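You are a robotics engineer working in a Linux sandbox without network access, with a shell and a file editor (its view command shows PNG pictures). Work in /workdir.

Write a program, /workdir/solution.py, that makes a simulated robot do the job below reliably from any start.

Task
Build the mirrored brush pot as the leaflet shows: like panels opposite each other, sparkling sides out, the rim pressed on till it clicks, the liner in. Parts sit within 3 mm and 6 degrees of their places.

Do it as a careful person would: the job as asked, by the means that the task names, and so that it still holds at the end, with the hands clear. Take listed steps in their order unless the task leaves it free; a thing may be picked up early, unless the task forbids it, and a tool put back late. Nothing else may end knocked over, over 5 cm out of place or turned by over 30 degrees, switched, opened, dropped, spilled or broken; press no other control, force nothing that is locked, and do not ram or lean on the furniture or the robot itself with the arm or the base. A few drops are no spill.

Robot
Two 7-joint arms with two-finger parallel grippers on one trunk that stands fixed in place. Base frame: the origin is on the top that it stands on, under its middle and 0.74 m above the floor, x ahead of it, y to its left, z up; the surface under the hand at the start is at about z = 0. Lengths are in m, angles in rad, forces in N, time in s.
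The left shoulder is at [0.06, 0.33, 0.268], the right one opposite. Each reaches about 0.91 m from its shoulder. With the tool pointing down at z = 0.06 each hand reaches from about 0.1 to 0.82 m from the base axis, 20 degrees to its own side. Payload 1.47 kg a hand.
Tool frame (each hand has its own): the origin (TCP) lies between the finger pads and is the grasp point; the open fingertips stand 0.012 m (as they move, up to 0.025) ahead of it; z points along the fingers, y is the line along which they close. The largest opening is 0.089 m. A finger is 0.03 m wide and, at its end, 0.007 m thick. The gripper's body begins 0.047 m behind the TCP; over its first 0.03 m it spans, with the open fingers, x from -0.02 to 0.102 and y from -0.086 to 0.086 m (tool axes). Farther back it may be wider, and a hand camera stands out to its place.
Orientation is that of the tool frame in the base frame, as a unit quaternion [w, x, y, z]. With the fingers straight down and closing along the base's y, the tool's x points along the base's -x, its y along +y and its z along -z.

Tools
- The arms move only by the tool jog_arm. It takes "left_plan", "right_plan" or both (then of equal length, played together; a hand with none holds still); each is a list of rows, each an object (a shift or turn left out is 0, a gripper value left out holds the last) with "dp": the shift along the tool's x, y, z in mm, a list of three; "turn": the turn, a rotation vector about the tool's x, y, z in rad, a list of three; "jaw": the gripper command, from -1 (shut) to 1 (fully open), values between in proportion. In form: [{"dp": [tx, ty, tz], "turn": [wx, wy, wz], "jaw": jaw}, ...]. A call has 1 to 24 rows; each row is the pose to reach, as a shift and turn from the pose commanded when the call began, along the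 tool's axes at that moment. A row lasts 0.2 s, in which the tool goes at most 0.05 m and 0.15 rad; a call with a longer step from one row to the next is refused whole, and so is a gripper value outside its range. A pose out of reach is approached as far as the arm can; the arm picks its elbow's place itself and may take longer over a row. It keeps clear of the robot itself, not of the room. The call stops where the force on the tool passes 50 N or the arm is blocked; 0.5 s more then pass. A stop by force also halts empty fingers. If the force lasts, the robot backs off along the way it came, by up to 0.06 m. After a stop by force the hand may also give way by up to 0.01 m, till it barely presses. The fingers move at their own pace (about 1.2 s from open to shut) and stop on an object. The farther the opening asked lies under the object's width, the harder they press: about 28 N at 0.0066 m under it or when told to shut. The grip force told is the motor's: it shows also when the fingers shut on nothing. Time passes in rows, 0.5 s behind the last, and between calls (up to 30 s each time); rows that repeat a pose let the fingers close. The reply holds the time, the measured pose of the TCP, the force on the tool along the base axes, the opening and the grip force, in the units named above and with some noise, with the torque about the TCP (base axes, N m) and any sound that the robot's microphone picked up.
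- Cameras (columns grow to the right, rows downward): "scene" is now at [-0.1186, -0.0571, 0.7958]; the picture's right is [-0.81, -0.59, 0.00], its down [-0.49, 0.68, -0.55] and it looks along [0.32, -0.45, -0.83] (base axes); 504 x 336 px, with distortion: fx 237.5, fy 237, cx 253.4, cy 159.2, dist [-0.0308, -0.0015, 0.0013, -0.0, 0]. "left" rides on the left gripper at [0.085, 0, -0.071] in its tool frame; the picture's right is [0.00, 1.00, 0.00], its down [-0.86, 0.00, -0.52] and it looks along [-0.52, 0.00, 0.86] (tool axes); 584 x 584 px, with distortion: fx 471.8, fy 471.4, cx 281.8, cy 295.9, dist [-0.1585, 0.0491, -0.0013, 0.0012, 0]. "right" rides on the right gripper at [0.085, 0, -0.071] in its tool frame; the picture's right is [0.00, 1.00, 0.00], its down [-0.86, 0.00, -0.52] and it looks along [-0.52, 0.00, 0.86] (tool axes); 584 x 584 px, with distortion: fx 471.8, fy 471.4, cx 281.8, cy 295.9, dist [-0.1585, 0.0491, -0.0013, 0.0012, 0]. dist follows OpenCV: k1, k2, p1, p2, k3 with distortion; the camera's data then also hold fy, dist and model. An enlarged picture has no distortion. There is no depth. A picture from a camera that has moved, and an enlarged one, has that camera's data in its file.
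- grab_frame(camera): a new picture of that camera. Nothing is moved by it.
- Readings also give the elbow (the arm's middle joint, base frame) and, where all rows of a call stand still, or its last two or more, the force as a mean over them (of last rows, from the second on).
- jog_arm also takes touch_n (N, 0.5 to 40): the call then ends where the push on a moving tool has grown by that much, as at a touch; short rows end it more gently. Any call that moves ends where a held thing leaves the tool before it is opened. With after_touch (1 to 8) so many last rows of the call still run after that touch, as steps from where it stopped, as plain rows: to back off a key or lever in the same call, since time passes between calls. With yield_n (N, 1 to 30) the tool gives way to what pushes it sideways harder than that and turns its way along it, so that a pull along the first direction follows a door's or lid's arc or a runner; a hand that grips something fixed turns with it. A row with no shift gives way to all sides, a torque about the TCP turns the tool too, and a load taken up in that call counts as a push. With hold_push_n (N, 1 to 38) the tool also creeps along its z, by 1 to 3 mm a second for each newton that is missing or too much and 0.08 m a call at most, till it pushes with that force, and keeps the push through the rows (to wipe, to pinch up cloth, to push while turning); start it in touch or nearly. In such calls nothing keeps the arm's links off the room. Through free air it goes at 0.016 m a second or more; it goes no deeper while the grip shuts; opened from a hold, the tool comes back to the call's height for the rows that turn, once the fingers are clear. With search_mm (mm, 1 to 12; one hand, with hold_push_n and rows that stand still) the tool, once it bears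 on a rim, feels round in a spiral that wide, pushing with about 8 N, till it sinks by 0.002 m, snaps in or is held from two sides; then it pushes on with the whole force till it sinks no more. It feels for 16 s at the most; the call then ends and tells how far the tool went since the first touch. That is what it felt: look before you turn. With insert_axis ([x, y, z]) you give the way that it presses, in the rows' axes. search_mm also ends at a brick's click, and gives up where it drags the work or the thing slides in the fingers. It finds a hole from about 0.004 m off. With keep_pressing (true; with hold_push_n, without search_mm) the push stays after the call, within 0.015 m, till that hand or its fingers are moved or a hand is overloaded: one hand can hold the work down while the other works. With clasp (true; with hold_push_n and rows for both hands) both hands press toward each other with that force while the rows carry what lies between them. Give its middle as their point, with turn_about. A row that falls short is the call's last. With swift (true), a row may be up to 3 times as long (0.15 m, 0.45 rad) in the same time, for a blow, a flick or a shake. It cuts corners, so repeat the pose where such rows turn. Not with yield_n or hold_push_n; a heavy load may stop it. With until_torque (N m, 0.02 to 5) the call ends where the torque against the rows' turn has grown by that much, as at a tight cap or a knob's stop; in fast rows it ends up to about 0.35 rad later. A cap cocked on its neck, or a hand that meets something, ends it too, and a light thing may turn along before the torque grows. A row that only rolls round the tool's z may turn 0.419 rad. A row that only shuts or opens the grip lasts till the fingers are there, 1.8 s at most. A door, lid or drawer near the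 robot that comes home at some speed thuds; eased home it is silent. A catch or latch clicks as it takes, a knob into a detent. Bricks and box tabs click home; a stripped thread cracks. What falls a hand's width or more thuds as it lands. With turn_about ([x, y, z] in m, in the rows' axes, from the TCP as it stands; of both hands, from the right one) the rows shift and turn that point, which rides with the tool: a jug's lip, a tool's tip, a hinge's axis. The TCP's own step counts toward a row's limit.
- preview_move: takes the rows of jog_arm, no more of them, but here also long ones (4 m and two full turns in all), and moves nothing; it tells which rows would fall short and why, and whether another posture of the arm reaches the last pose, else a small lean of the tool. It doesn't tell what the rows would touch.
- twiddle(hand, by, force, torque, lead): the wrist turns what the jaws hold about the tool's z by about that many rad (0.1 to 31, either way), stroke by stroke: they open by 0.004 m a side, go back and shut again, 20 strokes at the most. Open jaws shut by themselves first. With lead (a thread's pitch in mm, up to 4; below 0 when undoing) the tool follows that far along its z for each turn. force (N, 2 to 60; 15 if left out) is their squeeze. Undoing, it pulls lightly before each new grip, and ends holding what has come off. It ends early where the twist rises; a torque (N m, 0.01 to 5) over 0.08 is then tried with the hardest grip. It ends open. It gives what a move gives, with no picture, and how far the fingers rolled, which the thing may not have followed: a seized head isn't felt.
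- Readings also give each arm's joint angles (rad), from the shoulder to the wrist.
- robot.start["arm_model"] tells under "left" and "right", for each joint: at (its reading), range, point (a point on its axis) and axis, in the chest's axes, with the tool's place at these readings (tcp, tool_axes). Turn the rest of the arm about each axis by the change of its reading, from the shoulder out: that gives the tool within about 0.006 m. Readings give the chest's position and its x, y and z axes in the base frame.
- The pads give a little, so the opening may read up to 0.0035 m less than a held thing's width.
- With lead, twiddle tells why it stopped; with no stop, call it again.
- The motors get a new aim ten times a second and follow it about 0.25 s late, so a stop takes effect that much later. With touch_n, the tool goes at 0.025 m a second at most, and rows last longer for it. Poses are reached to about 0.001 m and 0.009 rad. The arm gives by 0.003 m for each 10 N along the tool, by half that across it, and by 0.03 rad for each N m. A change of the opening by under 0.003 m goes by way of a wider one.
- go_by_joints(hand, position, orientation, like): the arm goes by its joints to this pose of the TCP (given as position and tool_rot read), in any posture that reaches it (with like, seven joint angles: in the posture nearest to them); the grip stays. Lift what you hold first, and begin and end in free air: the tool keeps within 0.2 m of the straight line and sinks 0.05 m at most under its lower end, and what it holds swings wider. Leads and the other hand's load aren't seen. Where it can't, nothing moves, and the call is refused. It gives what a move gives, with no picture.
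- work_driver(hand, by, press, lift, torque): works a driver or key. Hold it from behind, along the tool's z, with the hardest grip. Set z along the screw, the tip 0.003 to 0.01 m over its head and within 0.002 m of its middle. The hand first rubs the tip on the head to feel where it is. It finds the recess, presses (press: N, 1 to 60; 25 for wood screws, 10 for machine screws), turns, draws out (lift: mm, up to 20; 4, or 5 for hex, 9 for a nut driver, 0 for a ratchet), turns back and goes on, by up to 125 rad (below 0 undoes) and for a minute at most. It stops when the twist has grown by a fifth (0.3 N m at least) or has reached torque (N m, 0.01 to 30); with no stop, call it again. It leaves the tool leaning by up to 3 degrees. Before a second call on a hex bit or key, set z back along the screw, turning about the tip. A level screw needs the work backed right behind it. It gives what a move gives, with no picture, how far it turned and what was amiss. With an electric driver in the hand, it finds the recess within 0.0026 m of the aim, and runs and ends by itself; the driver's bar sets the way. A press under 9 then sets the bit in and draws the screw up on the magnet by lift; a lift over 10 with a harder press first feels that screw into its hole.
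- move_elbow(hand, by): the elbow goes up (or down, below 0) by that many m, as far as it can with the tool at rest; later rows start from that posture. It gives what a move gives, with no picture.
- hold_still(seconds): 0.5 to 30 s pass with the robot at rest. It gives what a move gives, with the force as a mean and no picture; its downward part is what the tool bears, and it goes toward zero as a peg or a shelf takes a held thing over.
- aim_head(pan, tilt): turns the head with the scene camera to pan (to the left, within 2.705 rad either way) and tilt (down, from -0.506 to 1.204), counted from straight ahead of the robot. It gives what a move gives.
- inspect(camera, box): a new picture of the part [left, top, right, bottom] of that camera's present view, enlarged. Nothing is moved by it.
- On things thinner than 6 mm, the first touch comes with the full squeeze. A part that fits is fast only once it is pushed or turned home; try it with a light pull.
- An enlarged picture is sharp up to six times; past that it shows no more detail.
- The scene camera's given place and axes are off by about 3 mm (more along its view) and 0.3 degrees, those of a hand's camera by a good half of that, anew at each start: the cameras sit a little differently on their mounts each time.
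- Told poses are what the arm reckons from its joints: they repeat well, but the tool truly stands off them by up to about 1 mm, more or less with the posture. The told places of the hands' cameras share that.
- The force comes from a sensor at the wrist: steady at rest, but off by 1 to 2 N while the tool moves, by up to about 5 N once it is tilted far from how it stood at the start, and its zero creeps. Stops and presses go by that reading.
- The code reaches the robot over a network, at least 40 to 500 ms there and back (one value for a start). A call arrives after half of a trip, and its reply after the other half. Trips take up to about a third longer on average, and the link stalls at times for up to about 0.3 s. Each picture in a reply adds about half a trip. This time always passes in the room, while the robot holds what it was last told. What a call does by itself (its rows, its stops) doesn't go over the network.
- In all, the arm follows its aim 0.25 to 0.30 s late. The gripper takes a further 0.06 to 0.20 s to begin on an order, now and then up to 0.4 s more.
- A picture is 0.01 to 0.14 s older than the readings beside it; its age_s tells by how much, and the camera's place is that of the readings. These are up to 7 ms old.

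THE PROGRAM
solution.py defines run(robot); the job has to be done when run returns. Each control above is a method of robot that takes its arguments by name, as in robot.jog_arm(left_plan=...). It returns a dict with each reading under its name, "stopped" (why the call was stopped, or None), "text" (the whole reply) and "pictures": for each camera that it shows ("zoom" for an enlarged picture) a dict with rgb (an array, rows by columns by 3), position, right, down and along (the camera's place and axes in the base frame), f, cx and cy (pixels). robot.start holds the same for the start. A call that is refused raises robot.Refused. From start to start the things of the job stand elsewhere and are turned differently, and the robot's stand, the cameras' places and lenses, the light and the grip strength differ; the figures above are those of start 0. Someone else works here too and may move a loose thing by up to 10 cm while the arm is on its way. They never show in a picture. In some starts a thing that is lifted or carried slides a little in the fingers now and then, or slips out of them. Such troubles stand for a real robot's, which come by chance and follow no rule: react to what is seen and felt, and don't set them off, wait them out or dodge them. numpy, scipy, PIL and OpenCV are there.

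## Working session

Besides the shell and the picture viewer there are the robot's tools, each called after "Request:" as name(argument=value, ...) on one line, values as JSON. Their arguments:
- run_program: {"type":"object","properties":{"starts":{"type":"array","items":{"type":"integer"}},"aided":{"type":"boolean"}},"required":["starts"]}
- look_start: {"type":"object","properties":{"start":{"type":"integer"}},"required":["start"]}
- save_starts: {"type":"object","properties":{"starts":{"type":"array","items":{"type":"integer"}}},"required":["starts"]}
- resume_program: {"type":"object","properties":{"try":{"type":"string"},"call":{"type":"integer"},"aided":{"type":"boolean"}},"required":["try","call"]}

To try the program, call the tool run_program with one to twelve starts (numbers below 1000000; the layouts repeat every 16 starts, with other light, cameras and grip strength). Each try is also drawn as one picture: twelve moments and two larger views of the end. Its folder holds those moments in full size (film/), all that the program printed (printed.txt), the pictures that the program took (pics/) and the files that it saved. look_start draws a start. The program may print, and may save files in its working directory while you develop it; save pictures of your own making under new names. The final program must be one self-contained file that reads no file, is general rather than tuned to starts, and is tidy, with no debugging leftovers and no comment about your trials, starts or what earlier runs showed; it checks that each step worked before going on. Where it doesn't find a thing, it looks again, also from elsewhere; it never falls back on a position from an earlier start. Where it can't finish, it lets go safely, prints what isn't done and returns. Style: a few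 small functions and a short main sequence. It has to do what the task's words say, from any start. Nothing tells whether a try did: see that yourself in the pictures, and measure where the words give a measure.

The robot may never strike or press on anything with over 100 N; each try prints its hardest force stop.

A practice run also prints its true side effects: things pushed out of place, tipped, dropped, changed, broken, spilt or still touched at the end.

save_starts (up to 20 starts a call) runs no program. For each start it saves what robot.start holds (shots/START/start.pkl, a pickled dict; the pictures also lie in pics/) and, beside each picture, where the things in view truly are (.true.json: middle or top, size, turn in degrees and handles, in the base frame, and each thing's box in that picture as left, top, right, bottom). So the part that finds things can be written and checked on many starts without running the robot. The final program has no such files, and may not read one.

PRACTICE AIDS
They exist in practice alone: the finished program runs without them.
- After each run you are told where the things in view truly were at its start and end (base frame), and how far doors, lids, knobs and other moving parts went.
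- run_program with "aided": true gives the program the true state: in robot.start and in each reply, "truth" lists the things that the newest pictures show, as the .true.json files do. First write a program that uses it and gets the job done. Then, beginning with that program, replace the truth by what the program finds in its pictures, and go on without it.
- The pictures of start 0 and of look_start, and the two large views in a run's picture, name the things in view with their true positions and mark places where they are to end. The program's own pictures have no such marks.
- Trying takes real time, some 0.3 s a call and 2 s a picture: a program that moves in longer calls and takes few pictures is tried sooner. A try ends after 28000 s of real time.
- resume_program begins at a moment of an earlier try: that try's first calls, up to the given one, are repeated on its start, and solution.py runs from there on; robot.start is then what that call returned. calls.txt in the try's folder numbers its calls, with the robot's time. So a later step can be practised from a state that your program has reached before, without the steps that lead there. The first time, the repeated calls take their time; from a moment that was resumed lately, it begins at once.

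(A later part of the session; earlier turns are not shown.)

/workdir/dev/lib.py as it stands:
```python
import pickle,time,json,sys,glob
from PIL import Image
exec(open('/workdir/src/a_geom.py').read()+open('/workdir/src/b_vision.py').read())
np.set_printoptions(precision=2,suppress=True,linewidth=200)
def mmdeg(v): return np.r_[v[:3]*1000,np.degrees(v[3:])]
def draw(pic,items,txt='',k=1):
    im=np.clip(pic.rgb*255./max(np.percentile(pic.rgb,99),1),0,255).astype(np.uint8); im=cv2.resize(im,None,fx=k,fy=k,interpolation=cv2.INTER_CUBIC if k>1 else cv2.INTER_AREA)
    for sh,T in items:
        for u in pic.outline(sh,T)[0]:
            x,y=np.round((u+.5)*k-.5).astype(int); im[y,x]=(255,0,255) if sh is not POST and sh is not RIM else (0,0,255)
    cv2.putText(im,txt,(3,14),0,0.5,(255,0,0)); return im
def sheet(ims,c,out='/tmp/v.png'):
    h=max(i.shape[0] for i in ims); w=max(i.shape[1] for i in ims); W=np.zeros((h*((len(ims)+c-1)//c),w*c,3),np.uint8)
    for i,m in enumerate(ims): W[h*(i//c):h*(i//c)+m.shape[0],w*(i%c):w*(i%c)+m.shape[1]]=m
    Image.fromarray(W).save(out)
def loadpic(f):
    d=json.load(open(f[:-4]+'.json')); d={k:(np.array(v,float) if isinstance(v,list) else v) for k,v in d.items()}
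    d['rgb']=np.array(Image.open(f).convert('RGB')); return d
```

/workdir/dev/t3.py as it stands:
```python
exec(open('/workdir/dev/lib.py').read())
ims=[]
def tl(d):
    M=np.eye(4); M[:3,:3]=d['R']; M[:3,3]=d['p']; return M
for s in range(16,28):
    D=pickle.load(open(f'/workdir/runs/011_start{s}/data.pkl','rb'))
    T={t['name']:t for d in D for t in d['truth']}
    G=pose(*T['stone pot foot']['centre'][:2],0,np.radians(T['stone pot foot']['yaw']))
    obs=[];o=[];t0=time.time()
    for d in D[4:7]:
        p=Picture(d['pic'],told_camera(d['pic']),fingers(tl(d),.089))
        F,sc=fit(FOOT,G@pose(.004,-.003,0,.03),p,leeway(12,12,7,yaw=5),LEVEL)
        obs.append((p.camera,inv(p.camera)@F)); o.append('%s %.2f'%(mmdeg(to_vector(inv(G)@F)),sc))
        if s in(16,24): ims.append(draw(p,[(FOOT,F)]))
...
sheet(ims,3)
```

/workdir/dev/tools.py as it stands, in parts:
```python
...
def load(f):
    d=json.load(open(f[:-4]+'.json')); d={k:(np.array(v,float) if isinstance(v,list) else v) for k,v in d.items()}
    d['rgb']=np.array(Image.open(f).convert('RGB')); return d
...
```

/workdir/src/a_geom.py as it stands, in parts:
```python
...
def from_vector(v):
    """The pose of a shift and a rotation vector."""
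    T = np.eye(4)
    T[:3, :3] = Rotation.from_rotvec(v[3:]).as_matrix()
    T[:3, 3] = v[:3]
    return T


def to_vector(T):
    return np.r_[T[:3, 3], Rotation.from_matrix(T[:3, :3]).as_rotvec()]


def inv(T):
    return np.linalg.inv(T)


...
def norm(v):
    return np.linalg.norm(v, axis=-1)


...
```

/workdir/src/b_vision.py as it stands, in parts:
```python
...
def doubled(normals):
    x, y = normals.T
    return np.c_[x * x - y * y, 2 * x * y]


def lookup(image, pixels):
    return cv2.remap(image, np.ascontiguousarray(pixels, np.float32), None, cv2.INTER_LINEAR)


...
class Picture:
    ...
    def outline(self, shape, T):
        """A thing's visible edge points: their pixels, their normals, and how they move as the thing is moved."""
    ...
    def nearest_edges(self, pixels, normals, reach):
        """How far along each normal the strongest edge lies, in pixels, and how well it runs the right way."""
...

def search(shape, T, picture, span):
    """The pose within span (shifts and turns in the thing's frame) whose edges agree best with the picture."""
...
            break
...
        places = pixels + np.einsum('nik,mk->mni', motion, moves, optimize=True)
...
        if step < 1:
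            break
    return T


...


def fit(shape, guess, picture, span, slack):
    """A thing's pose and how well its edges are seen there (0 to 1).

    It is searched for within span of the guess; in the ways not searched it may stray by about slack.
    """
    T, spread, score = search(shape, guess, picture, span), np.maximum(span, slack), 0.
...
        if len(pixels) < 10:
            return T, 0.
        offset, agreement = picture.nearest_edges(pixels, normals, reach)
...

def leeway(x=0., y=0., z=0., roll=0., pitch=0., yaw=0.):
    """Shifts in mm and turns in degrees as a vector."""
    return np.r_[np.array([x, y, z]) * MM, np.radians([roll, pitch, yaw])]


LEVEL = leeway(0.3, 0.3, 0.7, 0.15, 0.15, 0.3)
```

View /tmp/v.png

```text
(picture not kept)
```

```bash
cd /workdir; python3 - <<'E'
s=open('src/b_vision.py').read()
i=s.index('def search('); j=s.index('def leeway(')
s=s[:i]+'''def search(shape, T, picture, span):
    """The pose within span (shifts and turns in the thing's frame) whose edges agree best with the picture."""
    axes = np.diag(span)[span > 0]
    for _ in range(8):
        pixels, normals, motion = (a[::len(a) // 400 + 1] for a in picture.outline(shape, T))
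        if len(pixels) < 10 or not len(axes):
            break
        _, travel, mix = np.linalg.svd(np.einsum('ni,nik->nk', normals, motion) @ axes.T, full_matrices=False)
        axes, travel, step = mix @ axes, travel / np.sqrt(len(pixels)), 0.7
        while np.prod(2 * np.round(travel / step) + 1) > 12000:
            step *= 1.15
        counts = np.round(travel / step).astype(int)
        moves = np.array(list(product(*[np.arange(-n, n + 1) / max(n, 1) for n in counts]))) @ axes
        places = pixels + np.einsum('nik,mk->mni', motion, moves, optimize=True)
        field = cv2.GaussianBlur(picture.field, (0, 0), step / 2)
        T = T @ from_vector(moves[np.argmax(lookup(field, places).reshape(len(moves), -1) @ doubled(normals).ravel())])
        axes = axes * np.minimum(3 / np.maximum(counts, 1), 0.8)[:, None]
        if step < 1:
            break
    return T


def stand_alone(pixels, normals):
    """Which edge points have no second edge so near that the two blur into one."""
    gaps = pixels[:, None] - pixels
    across = np.abs(np.einsum('mni,mi->mn', gaps, normals))
    return ~((norm(gaps) < 6) & (across > 0.6) & (across < 3.5) & (np.abs(normals @ normals.T) > 0.95)).any(1)


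def fit(shape, guess, picture, span, slack):
    """A thing's pose and how well its edges are seen there (0 to 1).

    It is searched for within span of the guess; in the ways not searched it may stray by about slack.
    """
    T, spread, score = search(shape, guess, picture, span), np.maximum(span, slack), 0.
    for reach in (3, 2, 1.5, 1.5, 1):
        pixels, normals, motion = (a[::len(a) // 900 + 1] for a in picture.outline(shape, T))
        if len(pixels) < 10:
            return T, 0.
        offset, agreement = picture.nearest_edges(pixels, normals, reach)
        trust = np.where(stand_alone(pixels, normals), 200, 20) / len(pixels)
        weight = trust * agreement ** 2 / (1 + (3 * offset / reach) ** 2)
        J = np.einsum('ni,nik->nk', normals, motion)
        change = np.linalg.solve(J.T * weight @ J + np.diag(spread ** -2.),
                                 J.T * weight @ offset - to_vector(inv(guess) @ T) / spread ** 2)
        T, score = T @ from_vector(change), agreement.mean()
    return T, score


'''+s[j:]
open('src/b_vision.py','w').write(s)
s=open('dev/t3.py').read()
s=s.replace("leeway(10,10,yaw=5),leeway(z=5,roll=1,pitch=1)","leeway(12,12,7,yaw=5),LEVEL")
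i=s.index('    def res(v)'); j=s.index('sheet(ims')
s=s[:i]+'''    A=np.vstack([np.c_[-C[:3,:3],np.eye(3)[:,:2]] for C,M in obs]); b=np.concatenate([(C@M)[:3,3] for C,M in obs]); x=np.linalg.lstsq(A,b)[0]
    print(s,'cam',x[:3]*1000,'foot',(x[3:]-G[:2,3])*1000,'res',(A@x-b)*1000,[x[-4:] for x in o],'%.1fs'%(time.time()-t0))
'''+s[j:]
open('dev/t3.py','w').write(s)
E
python3 dev/t3.py; cat > dev/t4.py <<'E'
exec(open('/workdir/dev/lib.py').read())
ims=[]
for s in range(16,28):
    D=pickle.load(open(f'/workdir/runs/011_start{s}/data.pkl','rb'))
    for d in D[7:9]: ims.append(cv2.resize(d['pic']['rgb'],(320,320),interpolation=cv2.INTER_AREA)[50:270])
sheet(ims,6)
E
python3 dev/t4.py
```

```text
16 cam [-0.18  0.69  0.15] foot [0.37 1.4 ] res [ 0.01 -0.08 -0.47  0.07  0.09  0.22 -0.08 -0.    0.25] ['0.77', '0.82', '0.86'] 1.3s
17 cam [ 0.81  0.77 -1.21] foot [-0.33 -0.66] res [ 0.14 -0.13  0.05  0.01  0.25  0.08 -0.15 -0.12 -0.12] ['0.82', '0.70', '0.85'] 1.2s
18 cam [ 0.76  2.74 -3.04] foot [-0.27 -0.87] res [-0.01  0.11 -0.1  -0.09 -0.11  0.26  0.11  0.   -0.16] ['0.83', '0.72', '0.85'] 1.1s
19 cam [-0.41  2.23 -1.67] foot [-0.74  0.34] res [-0.1  -0.04  0.29  0.13 -0.07  0.17 -0.02  0.11 -0.47] ['0.84', '0.83', '0.89'] 1.3s
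20 cam [-0.32 -0.   -1.02] foot [-0.67 -0.61] res [-0.34 -0.09 -0.75  0.38 -0.25  0.98 -0.04  0.34 -0.23] ['0.82', '0.78', '0.88'] 1.1s
21 cam [ 0.89  3.1  -0.42] foot [-0.78 -0.53] res [-0.03  0.14  0.27 -0.11 -0.16 -0.06  0.14  0.01 -0.21] ['0.80', '0.71', '0.84'] 1.0s
22 cam [ 1.6   1.75 -3.09] foot [-0.11 -0.15] res [-0.32  0.02 -0.47  0.25 -0.33  0.5   0.06  0.31 -0.03] ['0.79', '0.76', '0.79'] 1.1s
23 cam [ 0.79  0.94 -2.02] foot [-0.37  0.27] res [-0.12 -0.13 -0.09  0.22 -0.01  0.23 -0.11  0.13 -0.13] ['0.90', '0.71', '0.93'] 1.3s
24 cam [-2.32  1.47 -5.28] foot [-0.29  0.41] res [-0.02  0.09  0.21 -0.07 -0.09 -0.29  0.09  0.01  0.08] ['0.86', '0.73', '0.78'] 1.0s
25 cam [ 1.47 -0.09 -4.25] foot [0.12 1.08] res [-0.09 -0.08  0.65  0.16 -0.02 -0.22 -0.07  0.1  -0.43] ['0.73', '0.82', '0.85'] 1.0s
26 cam [ 1.    1.16 -3.56] foot [ 0.88 -0.12] res [ 0.1   0.03 -0.27 -0.11  0.07  0.03  0.01 -0.1   0.23] ['0.82', '0.76', '0.89'] 1.1s
27 cam [ 1.12 -1.91 -0.51] foot [-1.54 -0.74] res [-0.24  0.16 -0.06  0.04 -0.38 -0.28  0.2   0.21  0.34] ['0.73', '0.71', '0.82'] 1.1s
```

View /tmp/v.png

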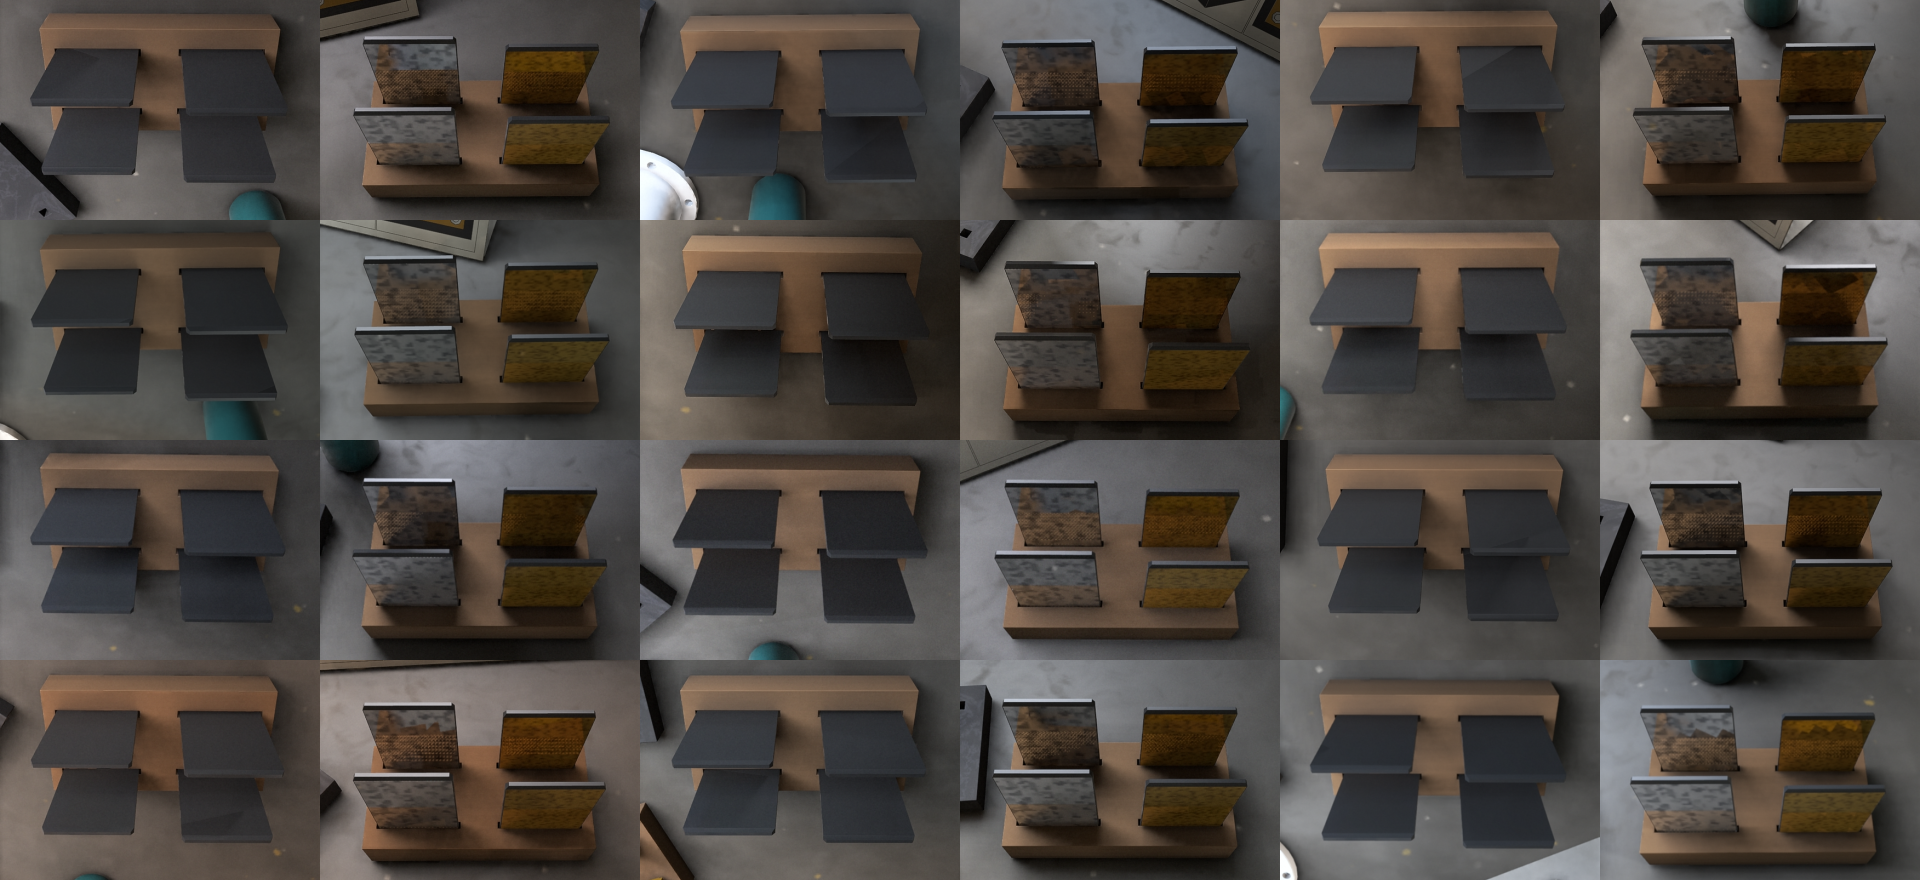

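```bash
cd /workdir && ls -la . dev src && cat src/a_geom.py
```

```text
.:
total 44
drwxr-xr-x  8 agent agent 4096 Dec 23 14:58 .
drwxr-xr-x 22 root  root  4096 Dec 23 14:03 ..
drwxr-xr-x  2 agent agent 4096 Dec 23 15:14 dev
drwxr-xr-x  2 agent agent 4096 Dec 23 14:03 pics
drwxr-xr-x 23 agent agent 4096 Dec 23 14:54 runs
drwxr-xr-x 18 agent agent 4096 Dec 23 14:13 shots
-rw-r--r--  1 agent agent 5711 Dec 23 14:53 solution.py
drwxr-xr-x  2 agent agent 4096 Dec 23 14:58 src
drwxr-xr-x  3 agent agent 4096 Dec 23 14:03 start0

dev:
total 60
drwxr-xr-x 2 agent agent 4096 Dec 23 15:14 .
drwxr-xr-x 8 agent agent 4096 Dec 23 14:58 ..
-rw-r--r-- 1 agent agent 4462 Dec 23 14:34 base.py
-rw-r--r-- 1 agent agent 2276 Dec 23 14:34 e1.py
-rw-r--r-- 1 agent agent 3170 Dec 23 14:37 e2.py
-rw-r--r-- 1 agent agent 1550 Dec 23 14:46 e3.py
-rw-r--r-- 1 agent agent 1249 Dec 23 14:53 e4.py
-rw-r--r-- 1 agent agent 1179 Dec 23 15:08 lib.py
-rw-r--r-- 1 agent agent  820 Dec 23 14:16 sheet.py
-rw-r--r-- 1 agent agent  940 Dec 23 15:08 t1.py
-rw-r--r-- 1 agent agent 1443 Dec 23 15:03 t2.py
-rw-r--r-- 1 agent agent  981 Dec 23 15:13 t3.py
-rw-r--r-- 1 agent agent  261 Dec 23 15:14 t4.py
-rw-r--r-- 1 agent agent 1583 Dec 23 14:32 tools.py

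src:
total 28
drwxr-xr-x 2 agent agent 4096 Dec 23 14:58 .
drwxr-xr-x 8 agent agent 4096 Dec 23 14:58 ..
-rw-r--r-- 1 agent agent 5794 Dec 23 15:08 a_geom.py
-rw-r--r-- 1 agent agent 9064 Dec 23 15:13 b_vision.py
"""Builds the mirrored brush pot with the right arm, guided by its hand camera, touch and sound.

Poses are 4x4 matrices in the base frame. A thing's frame lies in the middle of the face it stands on.
"""
from itertools import product

import cv2
import numpy as np
from scipy.optimize import least_squares
from scipy.spatial import ConvexHull
from scipy.spatial.transform import Rotation

MM = 0.001
QUARTER = np.pi / 2


class Trouble(Exception):
    """A step did not work out."""


# ---------------------------------------------------------------- poses

def pose(x=0., y=0., z=0., yaw=0., pitch=0., roll=0.):
    T = np.eye(4)
    T[:3, :3] = Rotation.from_euler('ZYX', [yaw, pitch, roll]).as_matrix()
    T[:3, 3] = x, y, z
    return T


def from_vector(v):
    """The pose of a shift and a rotation vector."""
    T = np.eye(4)
    T[:3, :3] = Rotation.from_rotvec(v[3:]).as_matrix()
    T[:3, 3] = v[:3]
    return T


def to_vector(T):
    return np.r_[T[:3, 3], Rotation.from_matrix(T[:3, :3]).as_rotvec()]


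def inv(T):
    return np.linalg.inv(T)


def apply(T, points):
    return np.asarray(points) @ T[:3, :3].T + T[:3, 3]


def yaw_of(T):
    return np.arctan2(T[1, 0], T[0, 0])


def wrap(angle, period=2 * np.pi):
    return (angle + period / 2) % period - period / 2


def norm(v):
    return np.linalg.norm(v, axis=-1)


# ---------------------------------------------------------------- shapes (sizes in mm)

def rectangle(wide, deep, x=0, y=0):
    return np.array([(-1, -1), (1, -1), (1, 1), (-1, 1)]) * (wide / 2, deep / 2) + (x, y)


def circle(radius):
    angles = np.arange(48) * np.pi / 24
    return radius * np.c_[np.cos(angles), np.sin(angles)]


def loop(outline, z):
    corners = [(x, y, z) for x, y in outline]
    return list(zip(corners, corners[1:] + corners[:1]))


def prism(outline, low, high):
    return loop(outline, low) + loop(outline, high) + [((x, y, low), (x, y, high)) for x, y in outline]


def sample(edges, spacing):
    """Points along edges, with the edges' directions."""
    points, ways = [], []
    for a, b in np.array(edges, float):
        count = max(1, round(norm(b - a) / spacing))
        points += [a + (b - a) * (k + 0.5) / count for k in range(count)]
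        ways += [(b - a) / norm(b - a)] * count
    return np.array(points) * MM, np.array(ways)


class Shape:
    """The edges that a camera can see of a thing, and the convex solids that it is made of."""

    def __init__(self, name, edges, solids, spacing=2., period=QUARTER):
        self.name, self.period = name, period
        self.points, self.ways = sample(edges, spacing)
        corners = [np.reshape(solid, (-1, 3)) * MM for solid in solids]
        self.solids = [np.unique(ConvexHull(c).equations.round(6), axis=0) for c in corners]
        self.top = self.points[:, 2].max()

    def hides(self, eye, points):
        """Which points (in the thing's frame) lie behind it, seen from the eye."""
        hidden = np.zeros(len(points), bool)
        for planes in self.solids:
            height = planes[:, :3] @ eye + planes[:, 3] + 0.05 * MM
            slope = (points - eye) @ planes[:, :3].T + 1e-12
            at = -height / slope
            hidden |= np.where(slope < 0, at, 0).max(1).clip(0) < np.where(slope > 0, at, 1).min(1).clip(None, 1)
        return hidden


SIGNS = [(-1, -1), (1, -1), (1, 1), (-1, 1)]
POST_SECTION = [(-8, -8), (8, -8), (8, -2.5), (4, -2.5), (4, 2.5), (8, 2.5),
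                (8, 8), (2.5, 8), (2.5, 4), (-2.5, 4), (-2.5, 8), (-8, 8)]
POST_LIPS = [rectangle(4, 5.5, 6, -5.25), rectangle(5.5, 4, -5.25, 6), rectangle(5.5, 5.5, 5.25, 5.25)]
POST_LIP_TOPS = [rectangle(2.7, 4.1, 5.35, -5.95), rectangle(4.1, 2.7, -5.95, 5.35), rectangle(3.4, 3.4, 5, 5)]
TENON = prism(rectangle(8, 8), -8.5, 118.5) + loop(rectangle(5.6, 5.6), -11) + loop(rectangle(5.6, 5.6), 121)
PANEL_FACE = [(-29.5, 0), (29.5, 0), (31, 1.5), (31, 106.5), (29.5, 108), (-29.5, 108), (-31, 106.5), (-31, 1.5)]
PANEL_EDGES = np.array(prism(PANEL_FACE, -2, 2))[..., [0, 2, 1]]


def block(name, wide, deep, high, holes=()):
    body = prism(rectangle(wide, deep), 0, high)
    return Shape(name, body + [edge for hole in holes for edge in loop(hole, high)], [body],
                 period=QUARTER if wide == deep else np.pi)


FOOT = block('foot', 116, 116, 24, [rectangle(8.8, 8.8, 36 * i, 36 * j) for i, j in SIGNS])
POST_BLOCK = block('post block', 104, 104, 24)
PANEL_BLOCK = block('panel block', 178, 90, 34)
POST = Shape('post',
             loop(POST_SECTION, 0) + [((x, y, 0), (x, y, 108)) for x, y in POST_SECTION] + TENON
             + [edge for top in [rectangle(12, 12, -2, -2)] + POST_LIP_TOPS for edge in loop(top, 110)],
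             [TENON, prism(rectangle(12, 12, -2, -2), 0, 110)] + [prism(lip, 0, 108) for lip in POST_LIPS], 1.)
PANEL = Shape('panel', PANEL_EDGES, [PANEL_EDGES], 1.)
RIM = Shape('rim', prism(rectangle(94, 94), 0, 14) + prism(rectangle(56, 56), 0, 14),
            [prism(bar, 0, 14) for side in (-37.5, 37.5)
             for bar in (rectangle(94, 19, 0, side), rectangle(19, 94, side, 0))])
LINER = Shape('liner', loop(circle(27), 0) + loop(circle(27), 136) + loop(circle(25), 136),
              [prism(circle(27), 0, 136)], period=0.01)
FINGER_SOLIDS = [prism(rectangle(31, 9, 0, 4.3), -42, 0.5), prism(rectangle(20, 16, 0, 8), -45, -6),
                 loop(rectangle(30, 16, 0, 16), -28) + loop(rectangle(36, 60, 0, 30), -75)]
FINGER = Shape('finger', FINGER_SOLIDS[0], FINGER_SOLIDS)


def fingertip(opening):
    """How far the fingertips stand ahead of the TCP."""
    return np.interp(opening, [0, 0.03, 0.055, 0.07, 0.089], [0.025, 0.0245, 0.022, 0.0185, 0.012])


def fingers(tool, opening):
    return [(FINGER, tool @ pose(yaw=side) @ pose(0, opening / 2, fingertip(opening))) for side in (0, np.pi)]
```

```bash
cd /workdir && cat src/b_vision.py
```

```text
# ---------------------------------------------------------------- pictures

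COLOURS = {  # bounds on log(red / green) and log(green / blue), with the table as grey
    'stone': ((-0.12, -0.2), (0.03, -0.03)), 'wood': ((0.12, 0.1), (0.32, 0.36)),
    'gold': ((-0.1, 0.4), (0.5, 3)), 'teal': ((-3, -0.3), (-0.3, 0.2))}


def colour_ratios(rgb):
    return -np.diff(np.log(cv2.GaussianBlur(rgb.astype(np.float32), (0, 0), 1.5) + 8), axis=2)


def has_colour(ratios, colour):
    low, high = COLOURS[colour]
    return ((ratios > low) & (ratios < high)).all(-1)


def edge_field(rgb, blur=1.):
    """Per pixel a vector: its length tells how surely an edge is there, its angle is twice that of its normal."""
    smooth = cv2.GaussianBlur(np.log(rgb.astype(np.float32) + 40), (0, 0), blur)
    gx, gy = (cv2.Sobel(smooth, -1, *order, scale=1 / 8) for order in ((1, 0), (0, 1)))
    energy = (gx * gx + gy * gy).sum(2, keepdims=True)
    noise = max(np.median(energy[energy > 0]), np.float32(5e-6))
    return np.stack([(gx * gx - gy * gy).sum(2), 2 * (gx * gy).sum(2)], -1) / (energy + 8 * noise)


def doubled(normals):
    x, y = normals.T
    return np.c_[x * x - y * y, 2 * x * y]


def lookup(image, pixels):
    return cv2.remap(image, np.ascontiguousarray(pixels, np.float32), None, cv2.INTER_LINEAR)


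def told_camera(data):
    T = np.eye(4)
    T[:3] = np.stack([data[key] for key in ('right', 'down', 'along', 'position')], 1)
    return from_vector(to_vector(T))


class Picture:
    """A picture with its camera's pose and the (shape, pose) pairs that may stand in its view."""

    def __init__(self, data, camera, in_view=()):
        self.data, self.rgb, self.camera, self.in_view = data, data['rgb'], camera, list(in_view)
        self.field = edge_field(self.rgb)
        self.smooth = cv2.GaussianBlur(self.rgb.astype(np.float32), (0, 0), 1.)

    def project(self, points):
        data = self.data
        x, y, depth = np.moveaxis(apply(inv(self.camera), points), -1, 0)
        x, y = (np.clip(c / np.maximum(depth, MM), -1.5, 1.5) for c in (x, y))
        if 'dist' in data:
            k1, k2, p1, p2, k3 = data['dist']
            r2 = x * x + y * y
            k = 1 + r2 * (k1 + r2 * (k2 + r2 * k3))
            x, y = x * k + 2 * p1 * x * y + p2 * (r2 + 2 * x * x), y * k + 2 * p2 * x * y + p1 * (r2 + 2 * y * y)
        return np.stack([data['f'] * x + data['cx'], data.get('fy', data['f']) * y + data['cy']], -1)

    def covers(self, pixels):
        return ((pixels > 4) & (pixels < np.array(self.rgb.shape[1::-1]) - 5)).all(-1)

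    def sees(self, points, things):
        seen = self.covers(self.project(points))
        for shape, T in things:
            seen[seen] = ~shape.hides(apply(inv(T), self.camera[:3, 3]), apply(inv(T), points[seen]))
        return seen

    def outline(self, shape, T):
        """A thing's visible edge points: their pixels, their normals, and how they move as the thing is moved."""
        seen = self.sees(apply(T, shape.points), [(shape, T)] + self.in_view)
        points = shape.points[seen]
        pixels = self.project(apply(T, points))
        way = self.project(apply(T, points + 0.1 * MM * shape.ways[seen])) - pixels
        motion = [self.project(apply(T @ from_vector(nudge), points)) - pixels for nudge in 1e-5 * np.eye(6)]
        return pixels, way[:, ::-1] * (1, -1) / (norm(way)[:, None] + 1e-12), np.stack(motion, -1) / 1e-5

    def nearest_edges(self, pixels, normals, reach):
        """How far along each normal the strongest edge lies, in pixels, and how well it runs the right way."""
        steps = np.arange(-reach - 1, reach + 1.1, 0.5)
        profile = lookup(self.smooth, pixels[:, None] + steps[:, None] * normals[:, None])
        slope = norm(profile[:, 2:] - profile[:, :-2])
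        peak = slope[:, 1:-1].argmax(1)
        a, b, c = (slope[np.arange(len(peak)), peak + k] for k in range(3))
        offset = steps[peak + 2] + np.clip(0.25 * (c - a) / np.maximum(2 * b - a - c, 1e-6), -0.5, 0.5)
        agreement = (lookup(self.field, (pixels + offset[:, None] * normals)[None])[0] * doubled(normals)).sum(1)
        return offset, agreement.clip(0) * (b >= np.maximum(a, c))


def candidates(shape, colour, pictures):
    """Likely poses of a thing that stands on the table, best first, by the outline and colour of its top."""
    step = 2.5 * MM
    x, y = np.meshgrid(np.arange(-0.16, 0.64, step), np.arange(-1.06, 0.26, step))
    evidence, views = 0, 0
    for picture in pictures:
        plane = np.stack([x, y, np.full_like(x, shape.top)], -1)
        seen = picture.sees(plane.reshape(-1, 3), picture.in_view).reshape(*x.shape, 1)
        ratios, pixels = colour_ratios(picture.rgb), picture.project(plane)
        tinted = has_colour(lookup(ratios - np.median(ratios, (0, 1)), pixels), colour)
        evidence += np.dstack([edge_field(lookup(picture.smooth, pixels), 0.6), tinted]) * seen
        views += seen
    evidence = (evidence / np.maximum(views, 1.2)).astype(np.float32)
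    half = int(norm(shape.points[:, :2]).max() / step) + 2
    yaws = np.arange(0, shape.period, np.radians(3))
    scores = [cv2.matchTemplate(evidence, stencil(shape, yaw, half, step), cv2.TM_CCORR) for yaw in yaws]
    best, turn, found = np.max(scores, 0), np.argmax(scores, 0), []
    for _ in range(3):
        _, score, _, (i, j) = cv2.minMaxLoc(best)
        found.append((score, pose(x[0, i + half], y[j + half, 0], 0, yaws[turn[j, i]])))
        cv2.circle(best, (i, j), 16, -1, -1)
    return found


def stencil(shape, yaw, half, step):
    """What a thing's top looks like in plan: two layers for its edges and one for its area."""
    layers = np.zeros((2 * half + 1, 2 * half + 1, 3), np.float32)
    on_top = shape.points[:, 2] > shape.top - 0.01 * MM
    cells = np.round(apply(pose(yaw=yaw), shape.points[on_top])[:, :2] / step).astype(int) + half
    layers[cells[:, 1], cells[:, 0], :2] = -doubled(apply(pose(yaw=yaw), shape.ways[on_top])[:, :2])
    layers /= len(np.unique(cells, axis=0))
    below = np.array([(i, j, -1) for j, i in product(range(-half, half + 1), repeat=2)]) * step
    area = shape.hides(np.array([0, 0, 99.]), apply(pose(yaw=-yaw), below)).reshape(layers.shape[:2])
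    layers[..., 2] = 0.6 * area / area.sum()
    return layers


def search(shape, T, picture, span):
    """The pose within span (shifts and turns in the thing's frame) whose edges agree best with the picture."""
    axes = np.diag(span)[span > 0]
    for _ in range(8):
        pixels, normals, motion = (a[::len(a) // 400 + 1] for a in picture.outline(shape, T))
        if len(pixels) < 10 or not len(axes):
            break
        _, travel, mix = np.linalg.svd(np.einsum('ni,nik->nk', normals, motion) @ axes.T, full_matrices=False)
        axes, travel, step = mix @ axes, travel / np.sqrt(len(pixels)), 0.7
        while np.prod(2 * np.round(travel / step) + 1) > 12000:
            step *= 1.15
        counts = np.round(travel / step).astype(int)
        moves = np.array(list(product(*[np.arange(-n, n + 1) / max(n, 1) for n in counts]))) @ axes
        places = pixels + np.einsum('nik,mk->mni', motion, moves, optimize=True)
        field = cv2.GaussianBlur(picture.field, (0, 0), step / 2)
        T = T @ from_vector(moves[np.argmax(lookup(field, places).reshape(len(moves), -1) @ doubled(normals).ravel())])
        axes = axes * np.minimum(3 / np.maximum(counts, 1), 0.8)[:, None]
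        if step < 1:
            break
    return T


def stand_alone(pixels, normals):
    """Which edge points have no second edge so near that the two blur into one."""
    gaps = pixels[:, None] - pixels
    across = np.abs(np.einsum('mni,mi->mn', gaps, normals))
    return ~((norm(gaps) < 6) & (across > 0.6) & (across < 3.5) & (np.abs(normals @ normals.T) > 0.95)).any(1)


def fit(shape, guess, picture, span, slack):
    """A thing's pose and how well its edges are seen there (0 to 1).

    It is searched for within span of the guess; in the ways not searched it may stray by about slack.
    """
    T, spread, score = search(shape, guess, picture, span), np.maximum(span, slack), 0.
    for reach in (3, 2, 1.5, 1.5, 1):
        pixels, normals, motion = (a[::len(a) // 900 + 1] for a in picture.outline(shape, T))
        if len(pixels) < 10:
            return T, 0.
        offset, agreement = picture.nearest_edges(pixels, normals, reach)
        trust = np.where(stand_alone(pixels, normals), 200, 20) / len(pixels)
        weight = trust * agreement ** 2 / (1 + (3 * offset / reach) ** 2)
        J = np.einsum('ni,nik->nk', normals, motion)
        change = np.linalg.solve(J.T * weight @ J + np.diag(spread ** -2.),
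                                 J.T * weight @ offset - to_vector(inv(guess) @ T) / spread ** 2)
        T, score = T @ from_vector(change), agreement.mean()
    return T, score


def leeway(x=0., y=0., z=0., roll=0., pitch=0., yaw=0.):
    """Shifts in mm and turns in degrees as a vector."""
    return np.r_[np.array([x, y, z]) * MM, np.radians([roll, pitch, yaw])]


LEVEL = leeway(0.3, 0.3, 0.7, 0.15, 0.15, 0.3)
```

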